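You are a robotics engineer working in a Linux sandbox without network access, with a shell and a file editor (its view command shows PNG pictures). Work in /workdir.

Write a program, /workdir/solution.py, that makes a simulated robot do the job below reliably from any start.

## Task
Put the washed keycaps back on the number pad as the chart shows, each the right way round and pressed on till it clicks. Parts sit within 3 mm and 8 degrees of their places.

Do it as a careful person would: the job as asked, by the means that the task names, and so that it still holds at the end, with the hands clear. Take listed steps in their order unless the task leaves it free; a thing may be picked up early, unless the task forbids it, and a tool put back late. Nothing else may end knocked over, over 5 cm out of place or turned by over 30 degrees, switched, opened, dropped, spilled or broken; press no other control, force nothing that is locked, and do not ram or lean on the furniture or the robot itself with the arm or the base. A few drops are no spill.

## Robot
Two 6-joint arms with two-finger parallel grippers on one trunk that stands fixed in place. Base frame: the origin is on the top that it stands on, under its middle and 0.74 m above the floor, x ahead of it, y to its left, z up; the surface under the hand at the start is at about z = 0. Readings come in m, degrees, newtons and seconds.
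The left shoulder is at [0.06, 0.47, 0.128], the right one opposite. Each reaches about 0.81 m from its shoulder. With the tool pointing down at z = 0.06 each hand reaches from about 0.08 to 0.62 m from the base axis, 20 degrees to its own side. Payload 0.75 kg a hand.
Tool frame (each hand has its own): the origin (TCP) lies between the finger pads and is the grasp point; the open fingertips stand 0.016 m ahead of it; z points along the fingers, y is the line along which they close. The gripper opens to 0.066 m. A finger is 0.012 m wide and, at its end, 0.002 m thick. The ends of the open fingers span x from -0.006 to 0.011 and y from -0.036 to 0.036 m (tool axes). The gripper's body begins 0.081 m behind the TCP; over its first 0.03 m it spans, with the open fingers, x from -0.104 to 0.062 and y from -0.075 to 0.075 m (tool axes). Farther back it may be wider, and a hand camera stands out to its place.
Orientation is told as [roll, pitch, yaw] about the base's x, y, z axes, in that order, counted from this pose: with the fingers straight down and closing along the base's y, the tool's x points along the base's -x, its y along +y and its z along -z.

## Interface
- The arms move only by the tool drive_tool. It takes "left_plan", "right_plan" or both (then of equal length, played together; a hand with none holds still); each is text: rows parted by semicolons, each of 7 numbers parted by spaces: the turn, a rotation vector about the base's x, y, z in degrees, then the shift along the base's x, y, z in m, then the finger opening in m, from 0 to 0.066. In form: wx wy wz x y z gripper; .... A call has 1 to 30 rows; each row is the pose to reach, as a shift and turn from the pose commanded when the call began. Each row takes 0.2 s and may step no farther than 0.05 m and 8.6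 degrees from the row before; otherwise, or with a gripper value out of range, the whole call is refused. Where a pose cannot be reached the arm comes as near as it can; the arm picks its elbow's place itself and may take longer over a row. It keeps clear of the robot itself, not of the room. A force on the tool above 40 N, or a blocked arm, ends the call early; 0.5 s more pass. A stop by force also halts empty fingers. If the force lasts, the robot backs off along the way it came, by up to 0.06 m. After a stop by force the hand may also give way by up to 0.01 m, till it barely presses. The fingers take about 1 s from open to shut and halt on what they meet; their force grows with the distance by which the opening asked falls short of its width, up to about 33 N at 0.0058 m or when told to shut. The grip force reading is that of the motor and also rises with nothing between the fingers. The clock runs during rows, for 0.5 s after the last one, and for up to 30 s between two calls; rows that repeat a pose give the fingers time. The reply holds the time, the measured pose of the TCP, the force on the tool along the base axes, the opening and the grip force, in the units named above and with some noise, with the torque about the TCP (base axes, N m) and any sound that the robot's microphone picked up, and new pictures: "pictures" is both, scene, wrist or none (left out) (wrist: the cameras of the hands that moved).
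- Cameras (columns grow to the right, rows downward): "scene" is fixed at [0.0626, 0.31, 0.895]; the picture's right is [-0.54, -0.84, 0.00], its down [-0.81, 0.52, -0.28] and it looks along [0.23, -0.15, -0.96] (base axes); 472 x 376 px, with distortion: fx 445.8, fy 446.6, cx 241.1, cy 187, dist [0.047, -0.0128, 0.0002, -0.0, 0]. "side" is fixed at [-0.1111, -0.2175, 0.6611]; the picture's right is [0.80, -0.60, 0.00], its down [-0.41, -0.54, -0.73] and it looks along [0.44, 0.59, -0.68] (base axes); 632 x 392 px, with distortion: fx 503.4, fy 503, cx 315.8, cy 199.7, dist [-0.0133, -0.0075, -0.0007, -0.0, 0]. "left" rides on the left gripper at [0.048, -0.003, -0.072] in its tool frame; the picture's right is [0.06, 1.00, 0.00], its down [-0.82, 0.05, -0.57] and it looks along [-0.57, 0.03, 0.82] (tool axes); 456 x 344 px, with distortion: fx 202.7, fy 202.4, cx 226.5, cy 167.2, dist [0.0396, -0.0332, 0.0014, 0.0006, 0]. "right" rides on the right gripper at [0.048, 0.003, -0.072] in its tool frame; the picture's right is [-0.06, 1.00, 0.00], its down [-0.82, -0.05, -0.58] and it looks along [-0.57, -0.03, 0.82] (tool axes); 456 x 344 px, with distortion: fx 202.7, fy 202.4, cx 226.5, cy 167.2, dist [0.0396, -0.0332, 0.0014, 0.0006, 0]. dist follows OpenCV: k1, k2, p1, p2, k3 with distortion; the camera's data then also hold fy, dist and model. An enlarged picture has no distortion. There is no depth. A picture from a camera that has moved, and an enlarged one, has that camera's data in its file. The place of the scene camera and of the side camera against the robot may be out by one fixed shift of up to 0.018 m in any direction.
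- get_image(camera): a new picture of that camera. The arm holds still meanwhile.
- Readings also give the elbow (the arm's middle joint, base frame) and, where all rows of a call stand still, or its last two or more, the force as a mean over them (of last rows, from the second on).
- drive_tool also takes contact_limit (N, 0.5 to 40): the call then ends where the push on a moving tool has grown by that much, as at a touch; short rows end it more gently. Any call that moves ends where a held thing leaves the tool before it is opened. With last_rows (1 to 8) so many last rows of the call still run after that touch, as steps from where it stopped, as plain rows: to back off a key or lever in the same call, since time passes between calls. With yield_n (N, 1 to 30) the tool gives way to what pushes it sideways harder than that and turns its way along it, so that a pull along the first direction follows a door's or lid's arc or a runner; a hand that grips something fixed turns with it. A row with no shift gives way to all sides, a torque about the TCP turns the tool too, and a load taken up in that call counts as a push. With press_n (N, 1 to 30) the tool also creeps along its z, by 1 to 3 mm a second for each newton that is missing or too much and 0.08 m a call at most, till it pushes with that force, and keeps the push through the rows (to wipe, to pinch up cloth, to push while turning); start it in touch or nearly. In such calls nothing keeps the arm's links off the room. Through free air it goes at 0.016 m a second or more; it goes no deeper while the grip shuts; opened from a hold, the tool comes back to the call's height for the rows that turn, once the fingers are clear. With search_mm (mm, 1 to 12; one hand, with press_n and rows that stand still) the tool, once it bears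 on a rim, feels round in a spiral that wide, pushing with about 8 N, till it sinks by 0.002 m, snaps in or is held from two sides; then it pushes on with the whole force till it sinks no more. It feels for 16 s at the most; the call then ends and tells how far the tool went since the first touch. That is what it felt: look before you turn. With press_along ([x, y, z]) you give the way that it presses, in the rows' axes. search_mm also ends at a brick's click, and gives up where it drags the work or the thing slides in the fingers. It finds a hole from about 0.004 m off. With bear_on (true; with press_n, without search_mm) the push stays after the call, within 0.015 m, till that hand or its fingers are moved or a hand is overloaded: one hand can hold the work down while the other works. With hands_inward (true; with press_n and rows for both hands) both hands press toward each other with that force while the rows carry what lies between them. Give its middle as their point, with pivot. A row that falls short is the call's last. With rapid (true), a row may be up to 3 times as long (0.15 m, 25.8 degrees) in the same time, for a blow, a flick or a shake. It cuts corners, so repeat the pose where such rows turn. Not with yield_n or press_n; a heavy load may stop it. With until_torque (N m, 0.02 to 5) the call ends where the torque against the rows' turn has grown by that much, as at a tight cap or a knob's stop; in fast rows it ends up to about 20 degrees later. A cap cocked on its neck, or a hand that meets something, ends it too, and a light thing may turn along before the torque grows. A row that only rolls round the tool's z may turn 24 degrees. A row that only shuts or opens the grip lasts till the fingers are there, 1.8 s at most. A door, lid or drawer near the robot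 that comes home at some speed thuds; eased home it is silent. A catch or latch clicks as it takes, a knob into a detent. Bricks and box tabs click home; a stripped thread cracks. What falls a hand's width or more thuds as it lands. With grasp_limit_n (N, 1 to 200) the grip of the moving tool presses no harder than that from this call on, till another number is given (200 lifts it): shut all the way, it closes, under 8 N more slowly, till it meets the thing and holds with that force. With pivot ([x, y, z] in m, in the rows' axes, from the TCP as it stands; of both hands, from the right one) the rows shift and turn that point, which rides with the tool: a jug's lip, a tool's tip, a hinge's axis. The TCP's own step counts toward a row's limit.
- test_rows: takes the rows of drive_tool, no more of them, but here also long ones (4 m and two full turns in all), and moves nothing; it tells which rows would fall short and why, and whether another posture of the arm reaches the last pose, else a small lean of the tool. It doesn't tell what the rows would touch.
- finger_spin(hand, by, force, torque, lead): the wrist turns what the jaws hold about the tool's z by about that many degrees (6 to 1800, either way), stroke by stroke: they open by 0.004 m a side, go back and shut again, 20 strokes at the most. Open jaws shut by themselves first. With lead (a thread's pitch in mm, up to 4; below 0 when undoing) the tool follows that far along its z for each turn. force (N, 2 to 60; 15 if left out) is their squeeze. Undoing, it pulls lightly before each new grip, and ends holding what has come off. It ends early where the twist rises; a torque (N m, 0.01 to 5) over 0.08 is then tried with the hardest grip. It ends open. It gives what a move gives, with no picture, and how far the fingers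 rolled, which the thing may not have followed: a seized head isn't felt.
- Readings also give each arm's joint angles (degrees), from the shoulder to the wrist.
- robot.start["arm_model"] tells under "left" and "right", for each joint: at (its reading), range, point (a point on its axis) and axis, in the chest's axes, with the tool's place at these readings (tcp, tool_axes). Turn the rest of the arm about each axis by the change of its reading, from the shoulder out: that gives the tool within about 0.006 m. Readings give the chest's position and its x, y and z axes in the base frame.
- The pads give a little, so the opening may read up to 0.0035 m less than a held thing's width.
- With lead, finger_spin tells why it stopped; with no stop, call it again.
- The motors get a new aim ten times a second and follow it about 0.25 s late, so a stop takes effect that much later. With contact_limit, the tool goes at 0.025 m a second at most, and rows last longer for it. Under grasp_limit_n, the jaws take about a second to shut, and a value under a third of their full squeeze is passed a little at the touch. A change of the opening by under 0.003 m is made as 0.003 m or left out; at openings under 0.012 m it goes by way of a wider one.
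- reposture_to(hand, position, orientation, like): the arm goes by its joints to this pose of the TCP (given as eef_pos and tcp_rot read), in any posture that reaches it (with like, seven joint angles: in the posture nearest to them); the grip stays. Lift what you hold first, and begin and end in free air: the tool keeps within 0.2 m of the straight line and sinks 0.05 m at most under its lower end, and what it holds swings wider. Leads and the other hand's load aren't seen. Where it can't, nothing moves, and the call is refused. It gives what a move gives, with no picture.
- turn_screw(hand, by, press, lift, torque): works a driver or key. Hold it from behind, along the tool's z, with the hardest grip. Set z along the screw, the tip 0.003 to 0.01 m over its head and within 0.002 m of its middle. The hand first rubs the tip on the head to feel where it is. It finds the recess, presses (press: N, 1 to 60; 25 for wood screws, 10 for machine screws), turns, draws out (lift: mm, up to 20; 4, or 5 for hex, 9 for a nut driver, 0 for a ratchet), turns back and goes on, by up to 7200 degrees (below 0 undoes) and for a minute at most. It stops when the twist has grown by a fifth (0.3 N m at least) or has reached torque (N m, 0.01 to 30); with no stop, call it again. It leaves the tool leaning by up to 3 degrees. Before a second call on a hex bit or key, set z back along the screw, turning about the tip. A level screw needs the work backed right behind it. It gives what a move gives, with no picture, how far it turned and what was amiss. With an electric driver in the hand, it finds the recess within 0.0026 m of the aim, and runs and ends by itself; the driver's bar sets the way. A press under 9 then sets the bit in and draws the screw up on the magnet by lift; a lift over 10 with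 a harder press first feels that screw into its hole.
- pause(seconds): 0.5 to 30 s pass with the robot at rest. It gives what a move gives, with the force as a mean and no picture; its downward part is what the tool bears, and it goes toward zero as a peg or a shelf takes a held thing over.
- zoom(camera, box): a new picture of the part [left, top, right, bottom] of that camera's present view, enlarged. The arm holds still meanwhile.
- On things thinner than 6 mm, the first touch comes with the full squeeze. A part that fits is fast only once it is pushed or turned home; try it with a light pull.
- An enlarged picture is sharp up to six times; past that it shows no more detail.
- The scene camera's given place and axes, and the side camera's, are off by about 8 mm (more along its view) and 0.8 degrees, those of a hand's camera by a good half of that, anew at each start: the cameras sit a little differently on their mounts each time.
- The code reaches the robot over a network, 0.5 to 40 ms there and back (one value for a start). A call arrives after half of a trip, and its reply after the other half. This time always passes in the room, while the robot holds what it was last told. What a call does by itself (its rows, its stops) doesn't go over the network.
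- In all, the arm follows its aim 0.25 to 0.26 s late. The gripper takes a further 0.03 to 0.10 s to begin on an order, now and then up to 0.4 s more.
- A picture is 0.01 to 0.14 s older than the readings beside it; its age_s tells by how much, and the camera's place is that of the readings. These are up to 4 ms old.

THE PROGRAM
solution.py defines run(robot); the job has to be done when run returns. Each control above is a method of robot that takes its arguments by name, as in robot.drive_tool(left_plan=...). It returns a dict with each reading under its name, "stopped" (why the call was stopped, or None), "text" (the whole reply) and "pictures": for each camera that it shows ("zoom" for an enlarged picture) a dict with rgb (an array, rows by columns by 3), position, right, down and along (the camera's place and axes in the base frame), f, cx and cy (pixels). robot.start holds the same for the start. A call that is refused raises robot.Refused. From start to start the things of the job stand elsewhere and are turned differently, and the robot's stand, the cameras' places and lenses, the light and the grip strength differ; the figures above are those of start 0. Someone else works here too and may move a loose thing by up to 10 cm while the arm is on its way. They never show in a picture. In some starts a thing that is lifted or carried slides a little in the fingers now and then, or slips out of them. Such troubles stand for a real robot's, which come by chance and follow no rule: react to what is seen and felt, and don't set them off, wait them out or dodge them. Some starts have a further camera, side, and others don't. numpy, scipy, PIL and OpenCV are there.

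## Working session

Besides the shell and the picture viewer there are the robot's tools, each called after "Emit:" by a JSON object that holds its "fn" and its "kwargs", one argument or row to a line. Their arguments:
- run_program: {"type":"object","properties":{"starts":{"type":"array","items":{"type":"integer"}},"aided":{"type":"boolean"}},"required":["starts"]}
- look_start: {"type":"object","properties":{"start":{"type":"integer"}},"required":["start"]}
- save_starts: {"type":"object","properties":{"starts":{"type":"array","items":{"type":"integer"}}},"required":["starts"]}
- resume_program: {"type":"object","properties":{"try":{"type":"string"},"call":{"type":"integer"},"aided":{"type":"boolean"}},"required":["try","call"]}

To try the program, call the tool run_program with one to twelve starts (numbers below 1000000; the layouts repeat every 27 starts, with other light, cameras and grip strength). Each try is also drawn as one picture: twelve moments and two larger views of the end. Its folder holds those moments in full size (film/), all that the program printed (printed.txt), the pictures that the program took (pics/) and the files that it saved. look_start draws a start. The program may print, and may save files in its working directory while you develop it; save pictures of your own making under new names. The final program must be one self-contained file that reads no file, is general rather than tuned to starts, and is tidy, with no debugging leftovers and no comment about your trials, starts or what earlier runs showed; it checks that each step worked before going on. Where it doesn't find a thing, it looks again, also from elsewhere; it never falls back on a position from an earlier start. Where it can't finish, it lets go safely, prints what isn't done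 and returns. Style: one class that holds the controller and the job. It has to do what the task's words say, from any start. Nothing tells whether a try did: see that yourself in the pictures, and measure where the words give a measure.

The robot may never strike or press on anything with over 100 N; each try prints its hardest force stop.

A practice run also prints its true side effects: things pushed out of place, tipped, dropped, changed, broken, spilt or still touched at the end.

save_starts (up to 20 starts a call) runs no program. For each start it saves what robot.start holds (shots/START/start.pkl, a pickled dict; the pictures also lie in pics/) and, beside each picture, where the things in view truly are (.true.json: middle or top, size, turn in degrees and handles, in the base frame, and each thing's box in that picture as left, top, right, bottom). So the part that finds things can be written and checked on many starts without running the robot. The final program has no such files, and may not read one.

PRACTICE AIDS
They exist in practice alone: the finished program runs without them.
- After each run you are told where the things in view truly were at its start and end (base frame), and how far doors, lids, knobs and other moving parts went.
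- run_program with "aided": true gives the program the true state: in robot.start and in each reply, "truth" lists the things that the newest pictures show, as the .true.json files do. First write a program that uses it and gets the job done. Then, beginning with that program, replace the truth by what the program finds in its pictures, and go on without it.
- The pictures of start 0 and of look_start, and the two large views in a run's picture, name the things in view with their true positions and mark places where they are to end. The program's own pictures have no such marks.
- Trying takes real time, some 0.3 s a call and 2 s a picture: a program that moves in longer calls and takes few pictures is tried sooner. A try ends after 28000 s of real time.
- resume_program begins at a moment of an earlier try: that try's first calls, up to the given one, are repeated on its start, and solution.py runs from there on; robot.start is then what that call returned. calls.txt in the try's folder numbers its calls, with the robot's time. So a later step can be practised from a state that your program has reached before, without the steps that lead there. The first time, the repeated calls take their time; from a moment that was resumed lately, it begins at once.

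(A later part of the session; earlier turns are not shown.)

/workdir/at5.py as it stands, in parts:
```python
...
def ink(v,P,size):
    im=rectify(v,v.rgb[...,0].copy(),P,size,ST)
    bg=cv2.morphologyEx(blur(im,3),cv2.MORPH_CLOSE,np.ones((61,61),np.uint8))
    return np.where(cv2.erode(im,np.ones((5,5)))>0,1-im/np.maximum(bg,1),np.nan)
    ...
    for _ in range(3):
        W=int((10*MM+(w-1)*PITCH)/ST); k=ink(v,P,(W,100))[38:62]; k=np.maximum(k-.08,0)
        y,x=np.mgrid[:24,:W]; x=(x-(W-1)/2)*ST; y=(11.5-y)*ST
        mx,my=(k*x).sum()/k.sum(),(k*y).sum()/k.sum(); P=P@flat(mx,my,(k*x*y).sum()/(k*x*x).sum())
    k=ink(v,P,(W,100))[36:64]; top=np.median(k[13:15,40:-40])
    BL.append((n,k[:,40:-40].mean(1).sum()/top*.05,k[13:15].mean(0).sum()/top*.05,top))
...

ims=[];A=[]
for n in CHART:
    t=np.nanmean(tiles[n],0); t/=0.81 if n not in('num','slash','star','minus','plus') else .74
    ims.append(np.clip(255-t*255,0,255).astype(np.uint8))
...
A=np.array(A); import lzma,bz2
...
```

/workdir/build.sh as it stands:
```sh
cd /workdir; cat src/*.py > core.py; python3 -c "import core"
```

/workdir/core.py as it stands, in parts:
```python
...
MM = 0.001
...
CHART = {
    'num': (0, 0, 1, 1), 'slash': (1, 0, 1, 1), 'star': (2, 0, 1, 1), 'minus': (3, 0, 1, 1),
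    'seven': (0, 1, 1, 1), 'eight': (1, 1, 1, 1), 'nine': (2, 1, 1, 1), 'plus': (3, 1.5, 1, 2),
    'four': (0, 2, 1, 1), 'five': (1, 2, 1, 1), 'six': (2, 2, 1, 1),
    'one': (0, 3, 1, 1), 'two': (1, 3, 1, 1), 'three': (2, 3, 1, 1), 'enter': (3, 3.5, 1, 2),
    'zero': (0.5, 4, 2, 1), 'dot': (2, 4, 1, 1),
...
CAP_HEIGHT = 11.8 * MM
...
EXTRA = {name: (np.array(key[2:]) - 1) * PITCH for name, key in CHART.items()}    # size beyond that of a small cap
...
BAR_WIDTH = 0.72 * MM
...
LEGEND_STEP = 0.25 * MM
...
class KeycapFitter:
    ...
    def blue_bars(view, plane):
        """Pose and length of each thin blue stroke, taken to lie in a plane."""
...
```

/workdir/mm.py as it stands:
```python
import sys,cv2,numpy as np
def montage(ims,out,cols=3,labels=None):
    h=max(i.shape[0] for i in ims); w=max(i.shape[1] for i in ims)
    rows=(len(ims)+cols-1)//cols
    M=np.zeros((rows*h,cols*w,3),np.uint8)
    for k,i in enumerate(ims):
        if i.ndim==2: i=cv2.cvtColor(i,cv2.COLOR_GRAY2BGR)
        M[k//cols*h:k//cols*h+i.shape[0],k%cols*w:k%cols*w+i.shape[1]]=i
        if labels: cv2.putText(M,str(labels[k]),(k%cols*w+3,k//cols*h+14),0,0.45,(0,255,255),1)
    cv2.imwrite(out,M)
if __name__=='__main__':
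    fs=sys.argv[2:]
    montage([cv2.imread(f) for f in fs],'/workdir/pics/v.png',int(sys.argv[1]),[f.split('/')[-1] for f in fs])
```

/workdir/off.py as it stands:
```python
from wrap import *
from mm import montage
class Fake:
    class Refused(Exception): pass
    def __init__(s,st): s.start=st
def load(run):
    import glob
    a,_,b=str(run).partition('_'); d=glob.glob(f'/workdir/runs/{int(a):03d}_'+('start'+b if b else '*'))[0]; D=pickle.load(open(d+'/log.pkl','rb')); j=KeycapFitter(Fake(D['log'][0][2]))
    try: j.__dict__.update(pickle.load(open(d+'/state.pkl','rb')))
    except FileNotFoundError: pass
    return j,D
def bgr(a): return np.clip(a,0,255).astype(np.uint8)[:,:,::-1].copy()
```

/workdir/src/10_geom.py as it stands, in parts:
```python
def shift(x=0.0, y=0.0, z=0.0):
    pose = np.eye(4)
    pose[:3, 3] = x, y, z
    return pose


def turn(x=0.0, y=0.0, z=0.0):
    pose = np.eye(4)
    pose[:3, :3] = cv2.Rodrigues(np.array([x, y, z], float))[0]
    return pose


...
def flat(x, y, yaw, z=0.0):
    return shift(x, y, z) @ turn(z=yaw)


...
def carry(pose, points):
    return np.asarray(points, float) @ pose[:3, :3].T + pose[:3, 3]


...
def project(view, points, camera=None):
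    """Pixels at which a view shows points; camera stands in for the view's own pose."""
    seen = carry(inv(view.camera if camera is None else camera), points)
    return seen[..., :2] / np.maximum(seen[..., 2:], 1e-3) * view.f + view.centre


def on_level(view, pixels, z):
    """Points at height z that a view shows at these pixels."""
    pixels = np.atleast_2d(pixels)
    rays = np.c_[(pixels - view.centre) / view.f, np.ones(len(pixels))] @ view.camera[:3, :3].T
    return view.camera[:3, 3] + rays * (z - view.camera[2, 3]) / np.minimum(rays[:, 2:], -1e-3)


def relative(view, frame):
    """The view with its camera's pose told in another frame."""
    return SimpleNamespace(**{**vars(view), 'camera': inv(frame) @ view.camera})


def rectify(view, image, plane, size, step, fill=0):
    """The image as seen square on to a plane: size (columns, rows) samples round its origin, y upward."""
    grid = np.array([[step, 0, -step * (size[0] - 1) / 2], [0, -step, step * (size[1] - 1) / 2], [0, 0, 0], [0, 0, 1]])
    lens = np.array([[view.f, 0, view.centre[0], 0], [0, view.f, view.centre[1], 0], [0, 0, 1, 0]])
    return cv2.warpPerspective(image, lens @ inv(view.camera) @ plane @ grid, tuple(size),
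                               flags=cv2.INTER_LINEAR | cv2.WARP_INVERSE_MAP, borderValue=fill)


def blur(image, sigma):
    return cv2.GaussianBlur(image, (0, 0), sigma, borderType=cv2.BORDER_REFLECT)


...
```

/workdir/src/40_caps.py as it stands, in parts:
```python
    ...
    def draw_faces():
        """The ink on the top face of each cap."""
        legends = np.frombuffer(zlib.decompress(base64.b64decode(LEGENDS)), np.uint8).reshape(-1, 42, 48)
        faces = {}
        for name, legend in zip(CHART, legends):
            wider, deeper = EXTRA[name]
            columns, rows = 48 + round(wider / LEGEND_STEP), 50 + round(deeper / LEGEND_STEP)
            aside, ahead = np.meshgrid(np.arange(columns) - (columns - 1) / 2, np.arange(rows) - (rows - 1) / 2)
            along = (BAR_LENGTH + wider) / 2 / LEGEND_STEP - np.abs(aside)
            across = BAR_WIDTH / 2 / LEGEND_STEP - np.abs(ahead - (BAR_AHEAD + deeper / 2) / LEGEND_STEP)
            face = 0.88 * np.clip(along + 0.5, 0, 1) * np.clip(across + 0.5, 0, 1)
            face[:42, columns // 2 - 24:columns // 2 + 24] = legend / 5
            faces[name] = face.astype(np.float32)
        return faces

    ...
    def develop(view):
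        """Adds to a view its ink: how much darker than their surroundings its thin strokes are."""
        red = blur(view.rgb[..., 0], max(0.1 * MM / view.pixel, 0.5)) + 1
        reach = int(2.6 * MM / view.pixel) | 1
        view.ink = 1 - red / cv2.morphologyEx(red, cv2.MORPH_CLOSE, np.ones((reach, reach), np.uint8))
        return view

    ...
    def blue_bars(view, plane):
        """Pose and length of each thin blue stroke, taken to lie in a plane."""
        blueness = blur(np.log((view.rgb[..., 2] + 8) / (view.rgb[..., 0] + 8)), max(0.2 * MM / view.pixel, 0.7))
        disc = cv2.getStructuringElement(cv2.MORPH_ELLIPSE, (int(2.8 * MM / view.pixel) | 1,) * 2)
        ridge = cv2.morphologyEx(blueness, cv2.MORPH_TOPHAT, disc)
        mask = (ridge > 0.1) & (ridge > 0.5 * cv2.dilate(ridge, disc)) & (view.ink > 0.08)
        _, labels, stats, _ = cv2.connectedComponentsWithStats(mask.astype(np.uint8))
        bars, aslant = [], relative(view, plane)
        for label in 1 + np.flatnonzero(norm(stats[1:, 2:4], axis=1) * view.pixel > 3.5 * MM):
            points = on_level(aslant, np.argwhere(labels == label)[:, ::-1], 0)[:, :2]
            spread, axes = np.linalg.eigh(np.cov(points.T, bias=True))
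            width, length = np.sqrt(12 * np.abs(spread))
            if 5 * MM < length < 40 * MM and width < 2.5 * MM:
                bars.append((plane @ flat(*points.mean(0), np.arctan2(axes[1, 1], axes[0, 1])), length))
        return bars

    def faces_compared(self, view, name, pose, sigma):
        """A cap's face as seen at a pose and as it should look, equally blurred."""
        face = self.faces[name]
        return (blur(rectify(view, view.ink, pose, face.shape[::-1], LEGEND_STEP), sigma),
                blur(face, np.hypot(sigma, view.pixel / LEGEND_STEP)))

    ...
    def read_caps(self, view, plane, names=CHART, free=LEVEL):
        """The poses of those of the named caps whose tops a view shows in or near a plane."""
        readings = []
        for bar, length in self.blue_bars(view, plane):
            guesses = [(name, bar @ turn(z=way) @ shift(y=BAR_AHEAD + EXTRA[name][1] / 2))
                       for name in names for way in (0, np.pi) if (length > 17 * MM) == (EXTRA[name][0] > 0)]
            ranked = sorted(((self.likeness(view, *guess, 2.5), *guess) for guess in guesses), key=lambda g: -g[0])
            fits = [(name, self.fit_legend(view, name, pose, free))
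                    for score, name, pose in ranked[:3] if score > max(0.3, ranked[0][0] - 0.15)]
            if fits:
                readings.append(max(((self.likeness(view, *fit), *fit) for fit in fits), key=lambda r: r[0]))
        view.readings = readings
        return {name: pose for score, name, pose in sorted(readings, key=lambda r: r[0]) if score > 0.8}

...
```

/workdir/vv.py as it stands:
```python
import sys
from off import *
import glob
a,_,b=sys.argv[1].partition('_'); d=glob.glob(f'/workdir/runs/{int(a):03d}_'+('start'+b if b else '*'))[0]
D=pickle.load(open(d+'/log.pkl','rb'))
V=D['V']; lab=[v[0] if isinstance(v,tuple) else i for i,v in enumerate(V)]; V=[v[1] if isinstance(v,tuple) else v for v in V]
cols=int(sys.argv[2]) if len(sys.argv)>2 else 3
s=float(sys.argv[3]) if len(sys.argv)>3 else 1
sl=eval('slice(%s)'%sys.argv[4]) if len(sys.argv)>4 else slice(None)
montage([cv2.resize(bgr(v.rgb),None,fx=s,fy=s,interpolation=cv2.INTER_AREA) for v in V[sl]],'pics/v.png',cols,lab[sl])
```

Emit:
{"fn": "run_program", "kwargs": {
  "starts": [0,1,2,3],
  "aided": true
}}

```text
start 0: the program ran to its end; ended at 153 s after 191 calls; force stops 0; side effects: none; picture: runs/015_start0/film.png
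truly, at the start (base frame, m): number pad middle [0.255, 0.25, 0.011], turned -90.0 degrees; num keycap middle [0.054, 0.346, 0.006], turned -109.0 degrees; slash keycap middle [0.283, 0.365, 0.006], turned -130.0 degrees; star keycap middle [0.295, 0.056, 0.006], turned -88.0 degrees; minus keycap middle [0.27, 0.099, 0.006], turned -78.0 degrees; seven keycap middle [0.085, 0.151, 0.006], turned 110.0 degrees; eight keycap middle [0.339, 0.341, 0.006], turned 26.0 degrees; nine keycap middle [0.164, 0.329, 0.006], turned 144.0 degrees; plus keycap middle [0.432, 0.26, 0.006], turned -125.0 degrees; four keycap middle [0.206, 0.446, 0.006], turned 122.0 degrees; five keycap middle [0.348, 0.122, 0.006], turned -157.0 degrees; six keycap middle [0.308, 0.14, 0.006], turned -107.0 degrees; one keycap middle [0.409, 0.322, 0.006], turned -74.0 degrees; two keycap middle [0.18, 0.04, 0.006], turned 77.0 degrees; three keycap middle [0.189, 0.131, 0.006], turned 36.0 degrees; enter keycap middle [0.291, 0.444, 0.006], turned 100.0 degrees
truly, at the end (base frame, m): number pad middle [0.255, 0.25, 0.011], turned -90.0 degrees; num keycap middle [0.054, 0.346, 0.006], turned -109.0 degrees; slash keycap middle [0.283, 0.365, 0.006], turned -130.0 degrees; star keycap middle [0.295, 0.056, 0.006], turned -88.0 degrees; minus keycap middle [0.27, 0.099, 0.006], turned -78.0 degrees; seven keycap middle [0.085, 0.151, 0.006], turned 110.0 degrees; eight keycap middle [0.339, 0.341, 0.006], turned 26.0 degrees; nine keycap middle [0.164, 0.329, 0.006], turned 144.0 degrees; plus keycap middle [0.432, 0.26, 0.006], turned -125.0 degrees; four keycap middle [0.206, 0.446, 0.006], turned 122.0 degrees; five keycap middle [0.348, 0.122, 0.006], turned -157.0 degrees; six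 keycap middle [0.308, 0.14, 0.006], turned -107.0 degrees; one keycap middle [0.409, 0.322, 0.006], turned -74.0 degrees; two keycap middle [0.18, 0.04, 0.006], turned 77.0 degrees; three keycap middle [0.189, 0.131, 0.006], turned 36.0 degrees; enter keycap middle [0.291, 0.444, 0.006], turned 100.0 degrees
band [0.01 0.6  0.57 0.46 0.29 0.04] sag [ 0.07  0.07 -0.52  0.32  0.27 -0.2 ] res 0.07 13 off [-0.06 -0.44 -0.1   0.87 -0.65  1.74] [-3.28  2.4  -0.51 -0.01  0.41  0.02] [ 0.   -0.08 -0.2 ] [ 4.12  1.49 -5.56 -0.3  -0.   -0.09] pad [254.15 251.01  16.    -0.    -0.   -90.14] 54 60.3
46 144.8 missing {'four', 'zero'} 0.46 0.555
[('seven', -0.4, 2.1, 0.1), ('slash', -0.7, 1.5, 0.1), ('eight', -0.4, 0.7, -0.1), ('enter', -0.2, 1.1, -0.5), ('minus', -1.8, 1.5, -0.4), ('three', -1.3, 1.0, -0.2), ('two', -2.0, 1.5, -0.1), ('nine', -0.8, 1.3, -0.0), ('six', -0.8, 1.1, -0.1), ('five', -1.7, 1.7, 0.2), ('star', -2.2, 1.2, -0.4), ('num', 0.0, 1.5, -0.4), ('plus', -1.1, -0.3, 1.1), ('one', -0.1, -0.1, -0.1)]
state at 191
{'drive_tool': [47, 159.76165580749512], 'test_rows': [78, 45.87507700920105], 'zoom': [66, 94.76744055747986]}

start 1: the program ran to its end; ended at 167 s after 161 calls; force stops 0; side effects: none; picture: runs/015_start1/film.png
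truly, at the start (base frame, m): number pad middle [0.305, 0.25, 0.011], turned -90.0 degrees; num keycap middle [0.106, 0.35, 0.006], turned 83.0 degrees; slash keycap middle [0.316, 0.352, 0.006], turned -143.0 degrees; star keycap middle [0.267, 0.133, 0.006], turned -124.0 degrees; minus keycap middle [0.169, 0.231, 0.006], turned -86.0 degrees; seven keycap middle [0.184, 0.171, 0.006], turned 46.0 degrees; eight keycap middle [0.199, 0.27, 0.006], turned -110.0 degrees; nine keycap middle [0.144, 0.278, 0.006], turned -114.0 degrees; plus keycap middle [0.449, 0.233, 0.006], turned 57.0 degrees; four keycap middle [0.243, 0.422, 0.006], turned 80.0 degrees; five keycap middle [0.369, 0.083, 0.006], turned 143.0 degrees; six keycap middle [0.321, 0.141, 0.006], turned 97.0 degrees; one keycap middle [0.268, 0.355, 0.006], turned -62.0 degrees; two keycap middle [0.096, 0.138, 0.006], turned -164.0 degrees; three keycap middle [0.284, 0.177, 0.006], turned 12.0 degrees; enter keycap middle [0.409, 0.33, 0.006], turned -161.0 degrees
truly, at the end (base frame, m): number pad middle [0.305, 0.25, 0.011], turned -90.0 degrees; num keycap middle [0.106, 0.35, 0.006], turned 83.0 degrees; slash keycap middle [0.316, 0.352, 0.006], turned -143.0 degrees; star keycap middle [0.267, 0.133, 0.006], turned -124.0 degrees; minus keycap middle [0.169, 0.231, 0.006], turned -86.0 degrees; seven keycap middle [0.184, 0.171, 0.006], turned 46.0 degrees; eight keycap middle [0.199, 0.27, 0.006], turned -110.0 degrees; nine keycap middle [0.144, 0.278, 0.006], turned -114.0 degrees; plus keycap middle [0.449, 0.233, 0.006], turned 57.0 degrees; four keycap middle [0.243, 0.422, 0.006], turned 80.0 degrees; five keycap middle [0.369, 0.083, 0.006], turned 143.0 degrees; six keycap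 middle [0.321, 0.141, 0.006], turned 97.0 degrees; one keycap middle [0.268, 0.355, 0.006], turned -62.0 degrees; two keycap middle [0.096, 0.138, 0.006], turned -164.0 degrees; three keycap middle [0.284, 0.177, 0.006], turned 12.0 degrees; enter keycap middle [0.409, 0.33, 0.006], turned -161.0 degrees
band [0.12 0.63 0.48 0.18 0.26 0.1 ] sag [ 0.08 -0.27 -0.64 -0.24  0.27 -0.07] res 0.07 13 off [ 0.03 -0.14  0.23 -0.57  3.17 -3.67] [12.02 -0.96 -2.04  0.16 -0.18 -0.04] [ 0.    0.03 -0.06] [-1.02 -0.41 -2.03 -0.01 -0.05  0.04] pad [305.63 249.9   16.     0.     0.   -89.84] 53 55.6
47 159.7 missing {'six', 'two', 'four', 'five', 'three', 'seven', 'nine', 'one', 'zero'} 0.4631337113376875 0.555
[('minus', 1.0, -0.2, -0.1), ('eight', 1.2, 0.1, 0.0), ('enter', 2.1, -1.0, -0.3), ('star', 0.7, -0.7, 0.3), ('slash', 0.5, -0.2, -0.2), ('plus', 2.1, -0.5, -0.0), ('num', 1.2, -0.0, -0.3)]
state at 161
{'test_rows': [45, 17.724048614501953], 'drive_tool': [49, 169.96006727218628], 'zoom': [67, 97.3417820930481]}

start 2: the program ran to its end; ended at 146 s after 160 calls; force stops 0; side effects: none; picture: runs/015_start2/film.png
truly, at the start (base frame, m): number pad middle [0.255, 0.15, 0.011], turned -90.0 degrees; num keycap middle [0.108, 0.276, 0.006], turned -138.0 degrees; slash keycap middle [0.37, 0.194, 0.006], turned -54.0 degrees; star keycap middle [0.428, -0.057, 0.006], turned -133.0 degrees; minus keycap middle [0.105, 0.146, 0.006], turned -69.0 degrees; seven keycap middle [0.187, 0.028, 0.006], turned -109.0 degrees; eight keycap middle [0.14, 0.205, 0.006], turned -101.0 degrees; nine keycap middle [0.134, 0.352, 0.006], turned 90.0 degrees; plus keycap middle [0.435, 0.158, 0.006], turned 121.0 degrees; four keycap middle [0.19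, 0.342, 0.006], turned -29.0 degrees; five keycap middle [0.362, 0.018, 0.006], turned -56.0 degrees; six keycap middle [0.297, 0.054, 0.006], turned -108.0 degrees; one keycap middle [0.3, 0.275, 0.006], turned 17.0 degrees; two keycap middle [0.186, -0.061, 0.006], turned 108.0 degrees; three keycap middle [0.227, 0.033, 0.006], turned -23.0 degrees; enter keycap middle [0.384, 0.328, 0.006], turned -16.0 degrees
truly, at the end (base frame, m): number pad middle [0.255, 0.15, 0.011], turned -90.0 degrees; num keycap middle [0.108, 0.276, 0.006], turned -138.0 degrees; slash keycap middle [0.37, 0.194, 0.006], turned -54.0 degrees; star keycap middle [0.428, -0.057, 0.006], turned -133.0 degrees; minus keycap middle [0.105, 0.146, 0.006], turned -69.0 degrees; seven keycap middle [0.187, 0.028, 0.006], turned -109.0 degrees; eight keycap middle [0.14, 0.205, 0.006], turned -101.0 degrees; nine keycap middle [0.134, 0.352, 0.006], turned 90.0 degrees; plus keycap middle [0.435, 0.158, 0.006], turned 121.0 degrees; four keycap middle [0.19, 0.342, 0.006], turned -29.0 degrees; five keycap middle [0.362, 0.018, 0.006], turned -56.0 degrees; six keycap middle [0.297, 0.054, 0.006], turned -108.0 degrees; one keycap middle [0.3, 0.275, 0.006], turned 17.0 degrees; two keycap middle [0.186, -0.061, 0.006], turned 108.0 degrees; three keycap middle [0.227, 0.033, 0.006], turned -23.0 degrees; enter keycap middle [0.384, 0.328, 0.006], turned -16.0 degrees
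band [0.13 0.46 0.38 0.18 0.   0.01] sag [ 0.03  0.3  -1.18  0.09  0.91 -0.16] res 0.08 15 off [ 0.15 -0.43 -0.48 -2.34  1.84 -2.15] [ 2.88 -6.24 -3.08  0.16  0.52 -0.03] [ 0.13 -0.08 -0.04] [ 5.33  0.04 -1.93  0.22  0.2   0.11] pad [258.29 147.86  16.     0.     0.   -89.41] 59 64.0
47 136.7 missing {'eight', 'four', 'zero', 'five', 'nine', 'two', 'three'} 0.46 0.555
[('enter', 1.9, -0.8, 0.9), ('one', 1.9, -1.1, 0.5), ('seven', 4.8, -3.0, 0.8), ('slash', 3.5, -0.8, 0.9), ('six', 5.0, -1.8, 0.7), ('minus', 3.6, -3.2, 0.8), ('num', 2.0, -3.3, 0.3), ('plus', 3.7, -1.1, -1.6), ('star', 5.5, -0.9, 1.3)]
state at 160
{'test_rows': [44, 17.0742130279541], 'drive_tool': [47, 145.79921412467957], 'zoom': [69, 99.92356204986572]}

start 3: the program ran to its end; ended at 145 s after 152 calls; force stops 0; side effects: none; picture: runs/015_start3/film.png
truly, at the start (base frame, m): number pad middle [0.255, 0.15, 0.011], turned -90.0 degrees; num keycap middle [0.043, 0.323, 0.006], turned 100.0 degrees; slash keycap middle [0.343, 0.253, 0.006], turned -101.0 degrees; star keycap middle [0.281, -0.064, 0.006], turned -110.0 degrees; minus keycap middle [0.174, 0.245, 0.006], turned -59.0 degrees; seven keycap middle [0.074, 0.049, 0.006], turned 8.0 degrees; eight keycap middle [0.193, 0.321, 0.006], turned -102.0 degrees; nine keycap middle [0.102, 0.224, 0.006], turned -152.0 degrees; plus keycap middle [0.358, 0.025, 0.006], turned 117.0 degrees; four keycap middle [0.249, 0.435, 0.006], turned -4.0 degrees; five keycap middle [0.387, 0.079, 0.006], turned 166.0 degrees; six keycap middle [0.183, 0.072, 0.006], turned -32.0 degrees; one keycap middle [0.395, 0.172, 0.006], turned 121.0 degrees; two keycap middle [0.153, 0.024, 0.006], turned 177.0 degrees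; three keycap middle [0.237, 0.041, 0.006], turned -3.0 degrees; enter keycap middle [0.367, 0.303, 0.006], turned -105.0 degrees
truly, at the end (base frame, m): number pad middle [0.255, 0.15, 0.011], turned -90.0 degrees; num keycap middle [0.043, 0.323, 0.006], turned 100.0 degrees; slash keycap middle [0.343, 0.253, 0.006], turned -101.0 degrees; star keycap middle [0.281, -0.064, 0.006], turned -110.0 degrees; minus keycap middle [0.174, 0.245, 0.006], turned -59.0 degrees; seven keycap middle [0.074, 0.049, 0.006], turned 8.0 degrees; eight keycap middle [0.193, 0.321, 0.006], turned -102.0 degrees; nine keycap middle [0.102, 0.224, 0.006], turned -152.0 degrees; plus keycap middle [0.358, 0.025, 0.006], turned 117.0 degrees; four keycap middle [0.249, 0.435, 0.006], turned -4.0 degrees; five keycap middle [0.387, 0.079, 0.006], turned 166.0 degrees; six keycap middle [0.183, 0.072, 0.006], turned -32.0 degrees; one keycap middle [0.395, 0.172, 0.006], turned 121.0 degrees; two keycap middle [0.153, 0.024, 0.006], turned 177.0 degrees; three keycap middle [0.237, 0.041, 0.006], turned -3.0 degrees; enter keycap middle [0.367, 0.303, 0.006], turned -105.0 degrees
band [0.06 0.54 0.51 0.39 0.23 0.19] sag [ 0.11 -0.03 -0.35  0.17  0.16 -0.01] res 0.09 15 off [-0.14 -0.13  0.44  2.09  0.27 -0.35] [ 3.17  5.56  0.84 -0.18 -0.12  0.  ] [ 0.1  -0.04 -0.1 ] [ 1.76 -0.37  1.59  0.16 -0.02 -0.04] pad [252.26 152.41  16.    -0.    -0.   -90.31] 60 67.0
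45 136.5 missing {'zero', 'six'} 0.46 0.555
[('two', -3.2, 3.2, -0.4), ('seven', -3.9, 3.8, -0.1), ('enter', -0.5, 2.0, -0.4), ('slash', -1.4, 1.3, 0.1), ('three', -3.4, 3.0, -0.2), ('star', -4.6, 2.5, 0.2), ('nine', -1.6, 3.7, -0.1), ('minus', -1.6, 3.0, -0.2), ('eight', -0.9, 3.3, -0.1), ('one', -2.2, 1.5, -0.1), ('five', -2.6, 1.7, -0.5), ('plus', -3.2, 1.5, -0.1), ('four', -1.0, 2.4, -0.4), ('num', -1.2, 4.7, -0.4)]
state at 152
{'drive_tool': [44, 151.37339758872986], 'test_rows': [41, 16.537527084350586], 'zoom': [67, 100.67116379737854]}
```

```bash
cd /workdir && python3 vv.py 15_1 4 1 0,12; python3 - <<'EOF'
from off import *
j,D=load('15_1')
for i,v in enumerate(D['V'][:12]): print(i,round(v.pixel/MM,2),[round(l/MM,1) for b,l in j.blue_bars(v,shift(z=CAP_HEIGHT))],[(n,round(float(s),2)) for s,n,p in v.readings])
EOF
```

```text
0 0.43 [np.float64(7.7), np.float64(6.4)] [('minus', 0.98), ('eight', 0.99)]
1 0.44 [np.float64(7.6)] [('minus', 0.96)]
2 0.47 [] []
3 0.45 [] []
4 0.43 [np.float64(7.3)] [('enter', 0.96)]
5 0.45 [np.float64(6.8), np.float64(6.2)] [('dot', 0.84), ('star', 0.96)]
6 0.46 [np.float64(7.5), np.float64(7.4)] [('star', 0.95), ('enter', 0.64)]
7 0.47 [np.float64(18.7)] [('zero', 0.33)]
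8 0.43 [np.float64(7.8)] [('star', 0.95)]
9 0.47 [np.float64(6.7), np.float64(24.9), np.float64(15.6)] [('enter', 0.95), ('zero', 0.34), ('num', 0.74)]
10 0.45 [] []
11 0.43 [np.float64(6.6)] [('slash', 0.99)]
```

View /workdir/pics/v.png

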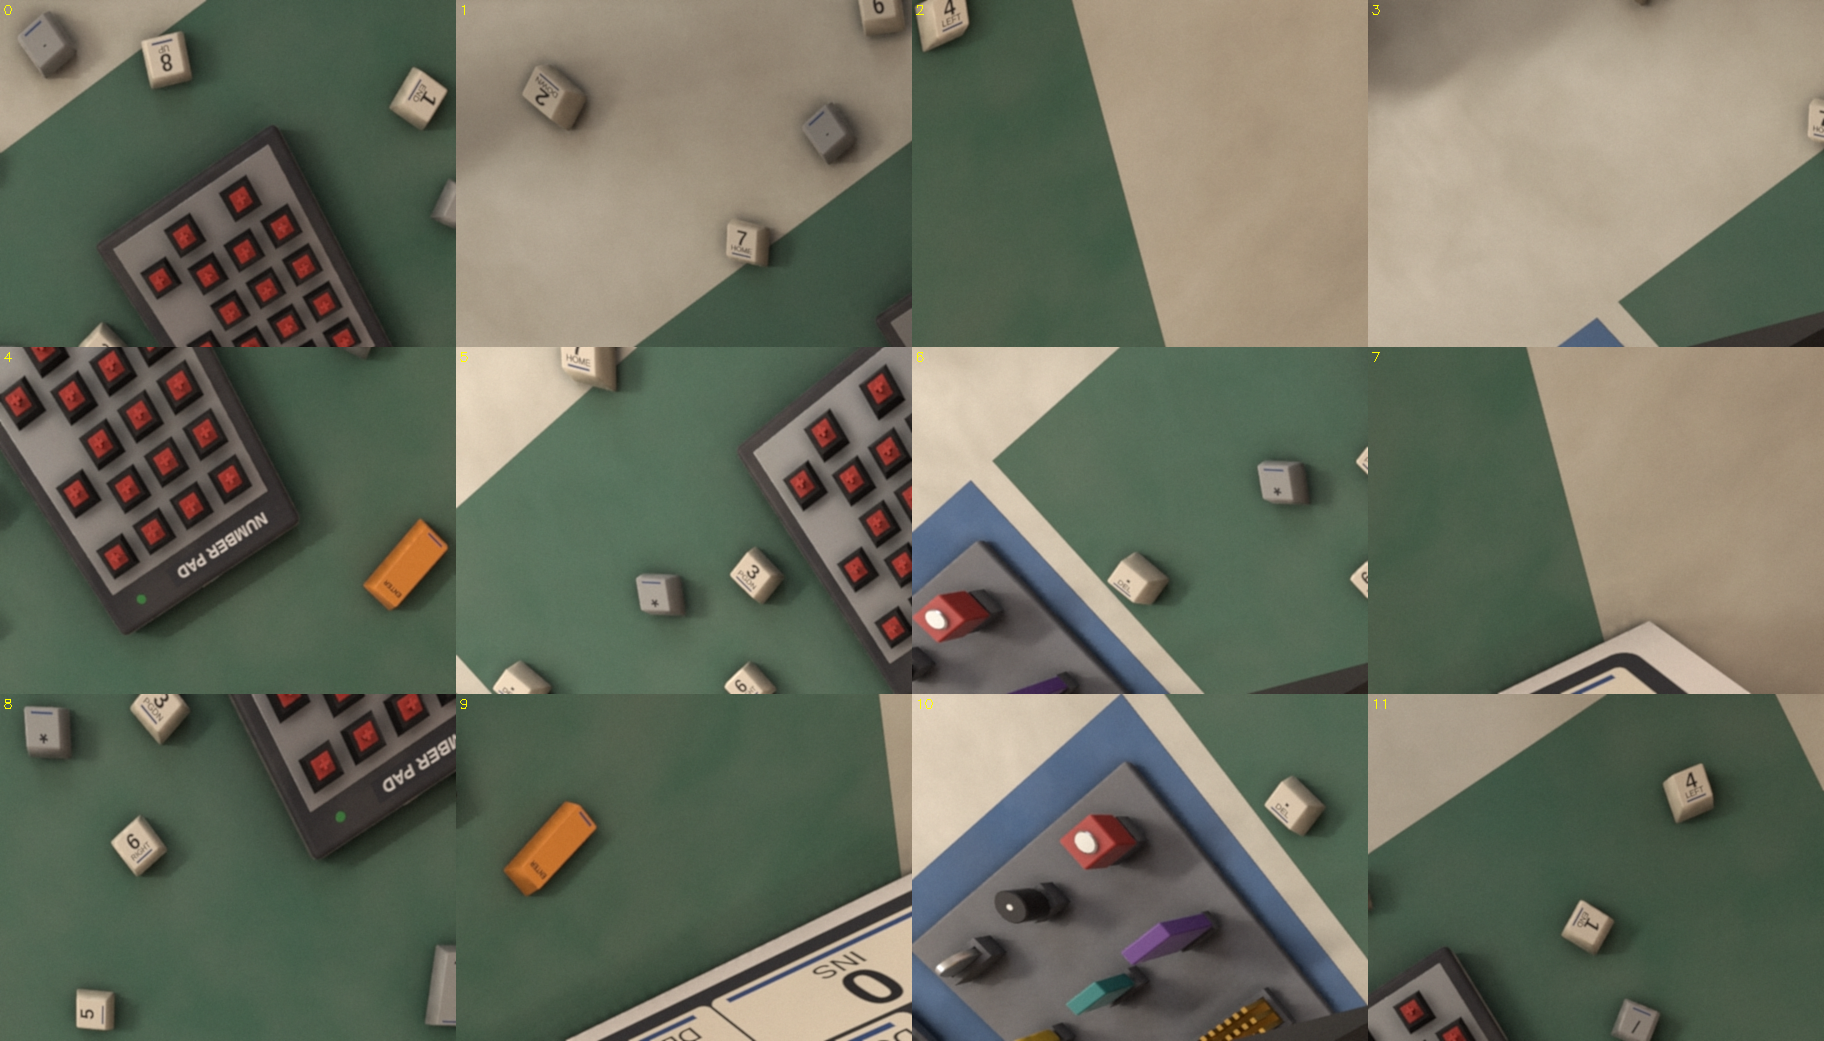

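```bash
cd /workdir && python3 - <<'EOF'
from off import *
ims=[]
for run,idx in (('15_1',(0,1,8)),('15_2',(0,1,4))):
  j,D=load(run)
  for i in idx:
    view=D['V'][i]
    blueness = blur(np.log((view.rgb[..., 2] + 8) / (view.rgb[..., 0] + 8)), max(0.2 * MM / view.pixel, 0.7))
    disc = cv2.getStructuringElement(cv2.MORPH_ELLIPSE, (int(2.8 * MM / view.pixel) | 1,) * 2)
    ridge = cv2.morphologyEx(blueness, cv2.MORPH_TOPHAT, disc)
    print(np.percentile(ridge,[50,90,99,99.9,100]))
    ims+=[bgr(view.rgb),np.clip(ridge*1500,0,255).astype(np.uint8)]
montage(ims,'pics/v.png',4)
EOF
```

```text
[0.   0.02 0.04 0.1  0.22]
[0.   0.01 0.02 0.07 0.2 ]
[0.   0.01 0.03 0.1  0.24]
[0.01 0.02 0.05 0.11 0.31]
[0.   0.01 0.03 0.06 0.22]
[0.   0.01 0.04 0.35 0.43]
```

View /workdir/pics/v.png

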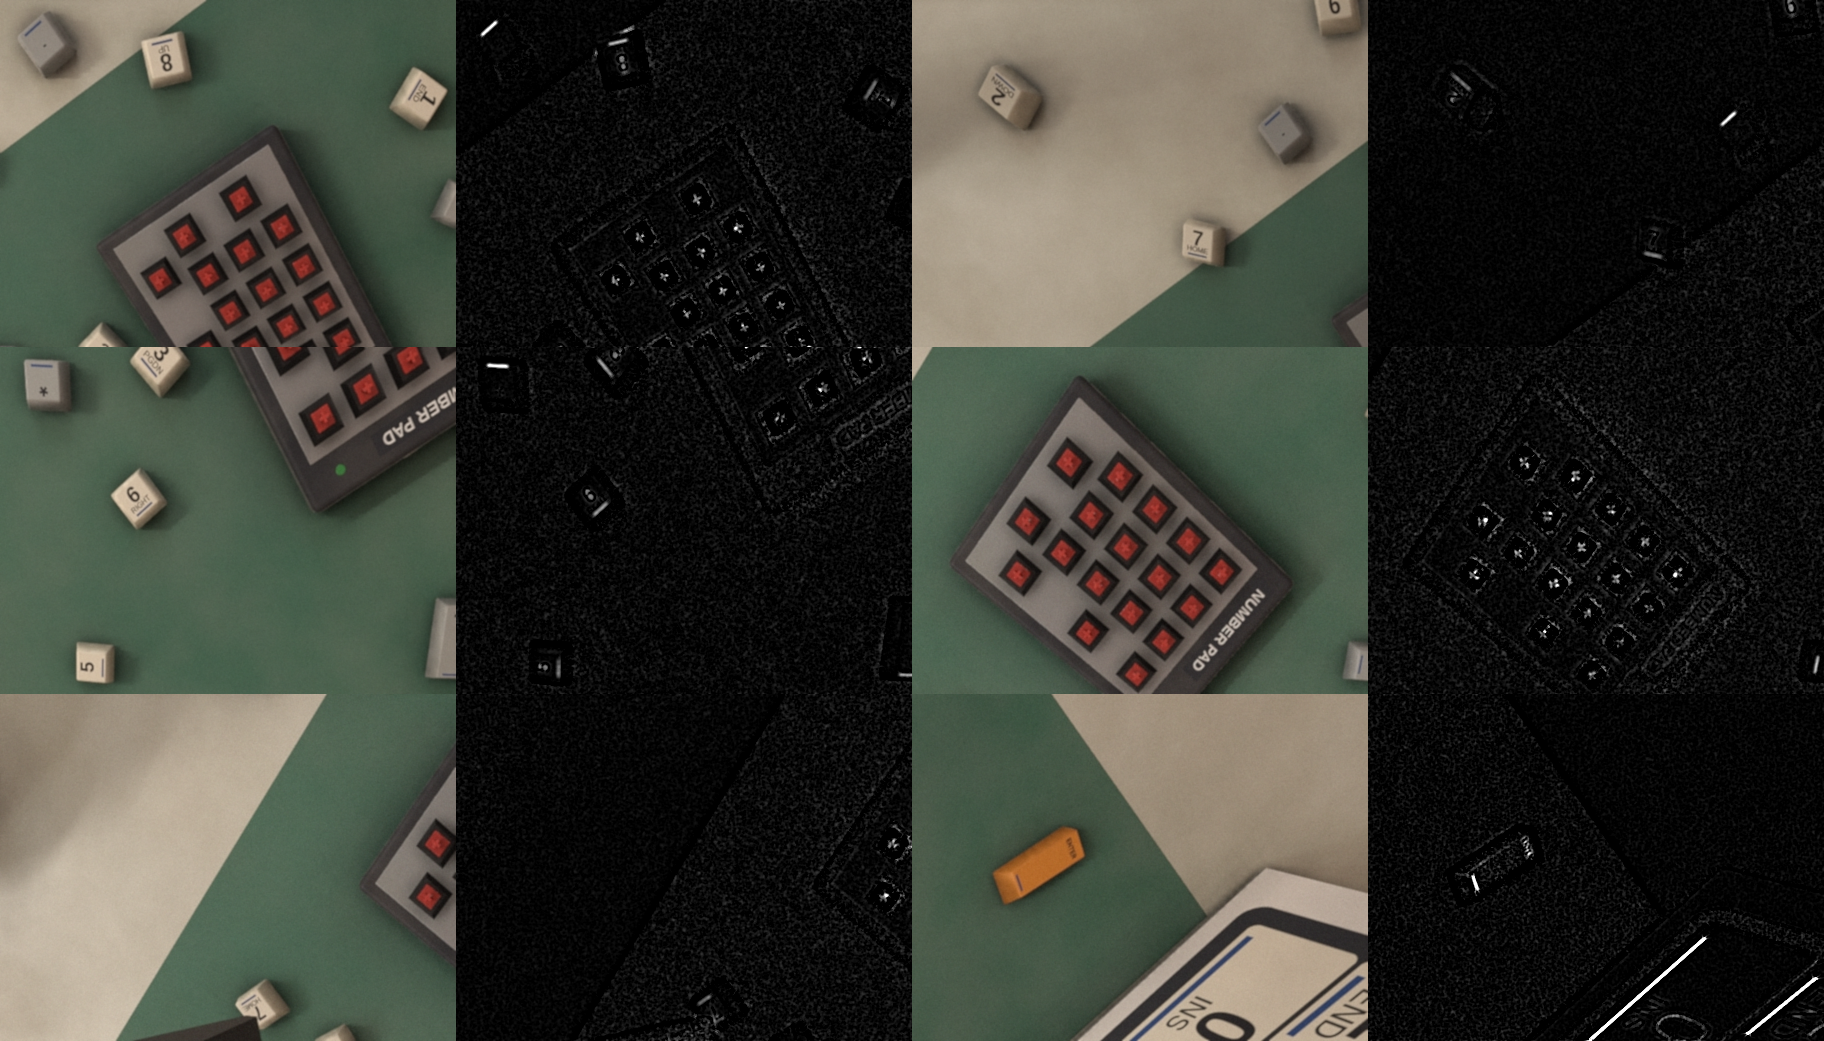

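```bash
cd /workdir && python3 - <<'EOF'
s=open('at5.py').read()
s=s.replace("v.rgb[...,0].copy()","(v.rgb[...,0]/255)**2.2*10000").replace("t/=0.81 if n not in('num','slash','star','minus','plus') else .74","b0=np.median(t[t<.15]); t=(t-b0)/(.965-b0)").replace("np.maximum(k-.08,0)","np.maximum(k-.15,0)")
s=s.replace("ims=[];A=[]","ims=[];A=[]; print(np.median([b[1:] for b in BL],0))").replace("k=ink(v,P,(W,100))[36:64];","k=ink(v,P,(W,100))[36:64]-.03;")
s+='''
import re
A[1,38:,:4]=0
b=base64.b64encode(zlib.compress(A.tobytes(),9)).decode()
t=open('src/02_legends.py').read(); open('src/02_legends.py','w').write(t[:t.index('LEGENDS = ')]+'LEGENDS = """\\n'+'\\n'.join(textwrap.wrap(b,120))+'\\n"""\\n')
'''
open('at5.py','w').write(s)
s=open('src/40_caps.py').read()
a=s.index('        """Adds to a view its ink'); b=s.index("        _, labels, stats")
s=s[:a]+'''        """Adds to a view its ink, the share of the red light that thin strokes swallow, and how blue that ink is."""
        light = blur(((view.rgb + 2) / 255) ** 2.2, max(0.12 * MM / view.pixel, 0.6))
        reach = int(3 * MM / view.pixel) | 1
        ink = 1 - light / cv2.morphologyEx(light, cv2.MORPH_CLOSE, np.ones((reach, reach), np.uint8))
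        view.ink, view.blue = ink[..., 0].copy(), ink[..., 0] - ink[..., 2]
        return view

    @staticmethod
    def blue_bars(view, plane):
        """Pose and length of each thin blue stroke, taken to lie in a plane."""
        reach = int(2.5 * MM / view.pixel) | 1
        strength = np.sqrt(np.maximum(view.blue, 0) * view.ink)
        mask = (strength > 0.1) & (strength > 0.6 * cv2.dilate(strength, np.ones((reach, reach), np.uint8)))
'''+s[b:]
s=s.replace("face = 0.88 * np.clip","face = np.clip")
open('src/40_caps.py','w').write(s)
EOF
python3 at5.py; sh build.sh
cat > ev1.py <<'EOF'
from off import *
ims=[];lab=[]; tot=np.zeros(3,int); S=[];F=[]
for run in sys.argv[1:]:
  j,D=load(run); t0=time.time(); V=D['V'][:-2]; R=[j.read_caps(j.develop(v),shift(z=CAP_HEIGHT)) for v in V]; dt=(time.time()-t0)/len(V)
  best={}
  for v in V:
    for s,n,p in v.readings:
        if s>best.get(n,(0,))[0]: best[n]=(s,p)
  print(run,round(dt,2),'s/tile; bars',sum(len(j.blue_bars(v,shift(z=CAP_HEIGHT))) for v in V),'weak',{n:round(float(best.get(n,(0,))[0]),2) for n in CHART if best.get(n,(0,))[0]<.93})
  for v,r in zip(V,R):
    for s,n,p in v.readings: (S if norm(p[:3,3]-best[n][1][:3,3])<4*MM else F).append((round(float(s),2),n))
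    for n,(s,P) in best.items():
        h=7*MM+EXTRA[n]/2; px=project(v,carry(P,[[a*h[0],b*h[1],0] for a in(-1,1) for b in(-1,1)]))
        if (px>0).all() and (px<[456,346]).all():
            tot[0]+=1
            if n in r: tot[1]+=1
            else:
                c=tuple(map(float,px.mean(0))); st=np.sqrt(np.maximum(v.blue,0)*v.ink)
                ims+=[cv2.resize(cv2.getRectSubPix(x,(100,100),c),None,fx=2,fy=2) for x in(bgr(v.rgb),np.clip(st*900,0,255).astype(np.uint8))]; lab+=[run+n,'']
print(tot,'lowest true',sorted(S)[:25],'highest false',sorted(F)[-10:])
if ims: montage(ims[:48],'pics/v.png',8,lab)
EOF
python3 ev1.py 15_0 15_1 15_2 15_3
```

```text
[nan nan nan]
z 2783
bz 2493
lz 2396
15_0 0.12 s/tile; bars 441 weak {'four': 0.5}
15_1 0.1 s/tile; bars 401 weak {}
15_2 0.08 s/tile; bars 289 weak {}
15_3 0.1 s/tile; bars 338 weak {}
[147 137   0] lowest true [(0.5, 'four'), (0.51, 'minus'), (0.83, 'one'), (0.86, 'num'), (0.87, 'one'), (0.91, 'three'), (0.92, 'minus'), (0.93, 'minus'), (0.93, 'minus'), (0.94, 'enter'), (0.94, 'seven'), (0.95, 'dot'), (0.95, 'enter'), (0.95, 'four'), (0.95, 'minus'), (0.95, 'num'), (0.95, 'plus'), (0.95, 'plus'), (0.96, 'dot'), (0.96, 'dot'), (0.96, 'dot'), (0.96, 'dot'), (0.96, 'dot'), (0.96, 'dot'), (0.96, 'enter')] highest false [(0.85, 'enter'), (0.86, 'enter'), (0.86, 'slash'), (0.87, 'enter'), (0.87, 'enter'), (0.87, 'enter'), (0.88, 'enter'), (0.88, 'enter'), (0.91, 'enter'), (0.92, 'star')]
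```

View /workdir/pics/v.png

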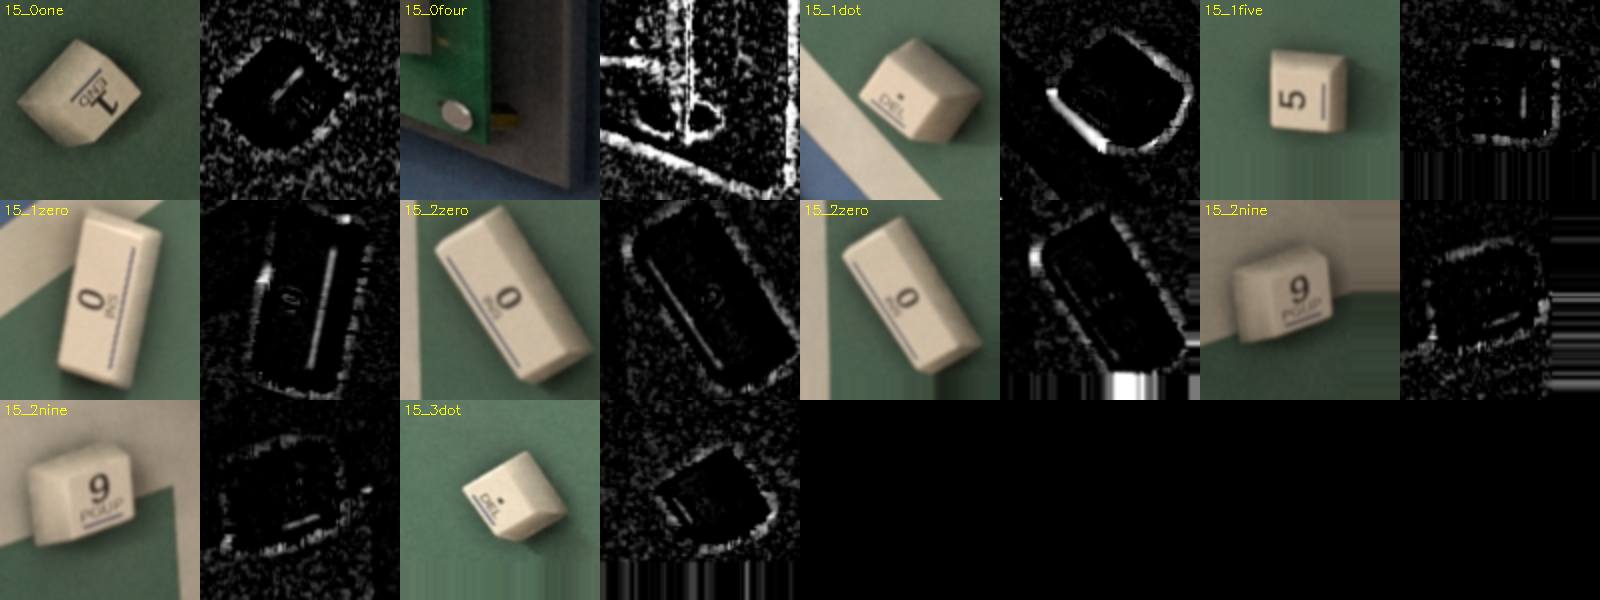

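```bash
cd /workdir && python3 - <<'EOF'
s=open('src/40_caps.py').read()
a=s.index('        """Adds to a view its ink'); b=s.index("    def faces_compared")
s=s[:a]+'''        """Adds to a view its ink: the share of the red light that thin dark strokes swallow."""
        light = blur(((view.rgb[..., 0] + 2) / 255) ** 2.2, max(0.1 * MM / view.pixel, 0.5))
        reach = int(3 * MM / view.pixel) | 1
        view.ink = 1 - light / cv2.morphologyEx(light, cv2.MORPH_CLOSE, np.ones((reach, reach), np.uint8))
        return view

    @staticmethod
    def bars(view, plane):
        """Pose and length of what may be a cap's bar in a plane: a straight stroke with a blank strip in front."""
        scale = view.pixel / (0.2 * MM)
        shades = cv2.resize(view.ink, None, fx=scale, fy=scale, interpolation=cv2.INTER_CUBIC)
        edges = cv2.createLineSegmentDetector().detect(np.clip(shades * 200, 0, 255).astype(np.uint8))[0]
        if edges is None:
            return
        ends = on_level(relative(view, plane), (edges.reshape(-1, 2) + 0.5) / scale - 0.5, 0) @ [1, 1j, 0]
        for right, left in ends.reshape(-1, 2):
            middle, length = (left + right) / 2, abs(right - left)
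            if 6 * MM < length < 12 * MM or 21 * MM < length < 35 * MM:
                bar = plane @ flat(middle.real, middle.imag, np.angle(right - left)) @ shift(y=BAR_WIDTH * 0.7)
                profile = rectify(view, view.ink, bar, (24, 9), LEGEND_STEP).mean(1)
                if profile[4] - profile[-1] > 0.15 and profile[3:6].max() > profile[:2].min() + 0.03:
                    yield bar, length

'''+s[b:]
s=s.replace("self.blue_bars","self.bars").replace("bar @ turn(z=way) @ shift","bar @ shift").replace(" for way in (0, np.pi) if"," if")
open('src/40_caps.py','w').write(s)
s=open('ev1.py').read()
s=s.replace("len(j.blue_bars(v,shift(z=CAP_HEIGHT)))","len(list(j.bars(v,shift(z=CAP_HEIGHT))))").replace("np.sqrt(np.maximum(v.blue,0)*v.ink)","v.ink/3")
s=s.replace("    for n,(s,P) in best.items():","""    for s,n,p in v.readings:
        if s>.75 and norm(p[:3,3]-best[n][1][:3,3])>4*MM:
            c=tuple(map(float,project(v,p[:3,3]))); ims+=[cv2.resize(cv2.getRectSubPix(x,(100,100),c),None,fx=2,fy=2) for x in(bgr(v.rgb),np.clip(v.ink*300,0,255).astype(np.uint8))]; lab+=['F'+run+n,'%.2f %.0f'%(s,norm(p[:3,3]-best[n][1][:3,3])/MM)]
    for n,(s,P) in best.items():""")
open('ev1.py','w').write(s)
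EOF
sh build.sh; python3 ev1.py 15_1 | cut -c1-300; sed -i 's/for right, left in ends/for left, right in ends/' src/40_caps.py; sh build.sh;  python3 ev1.py 15_0 15_1 15_2 15_3
```

```text
15_1 0.04 s/tile; bars 0 weak {'num': 0.0, 'slash': 0.0, 'star': 0.0, 'minus': 0.0, 'seven': 0.0, 'eight': 0.0, 'nine': 0.0, 'plus': 0.0, 'four': 0.0, 'five': 0.0, 'six': 0.0, 'one': 0.0, 'two': 0.0, 'three': 0.0, 'enter': 0.0, 'zero': 0.0, 'dot': 0.0}
[0 0 0] lowest true [] highest false []
15_0 0.24 s/tile; bars 1140 weak {'minus': 0.93}
15_1 0.18 s/tile; bars 1064 weak {}
15_2 0.19 s/tile; bars 1066 weak {}
15_3 0.21 s/tile; bars 1182 weak {}
[148 148   0] lowest true [(0.59, 'plus'), (0.82, 'enter'), (0.87, 'one'), (0.9, 'minus'), (0.91, 'three'), (0.93, 'dot'), (0.93, 'minus'), (0.93, 'minus'), (0.94, 'enter'), (0.94, 'enter'), (0.94, 'minus'), (0.94, 'num'), (0.94, 'plus'), (0.94, 'seven'), (0.95, 'dot'), (0.95, 'dot'), (0.95, 'dot'), (0.95, 'dot'), (0.95, 'dot'), (0.95, 'four'), (0.95, 'minus'), (0.95, 'num'), (0.95, 'zero'), (0.95, 'zero'), (0.96, 'dot')] highest false [(0.82, 'enter'), (0.82, 'num'), (0.83, 'enter'), (0.83, 'five'), (0.84, 'enter'), (0.84, 'enter'), (0.86, 'enter'), (0.86, 'enter'), (0.86, 'plus'), (0.88, 'enter')]
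```

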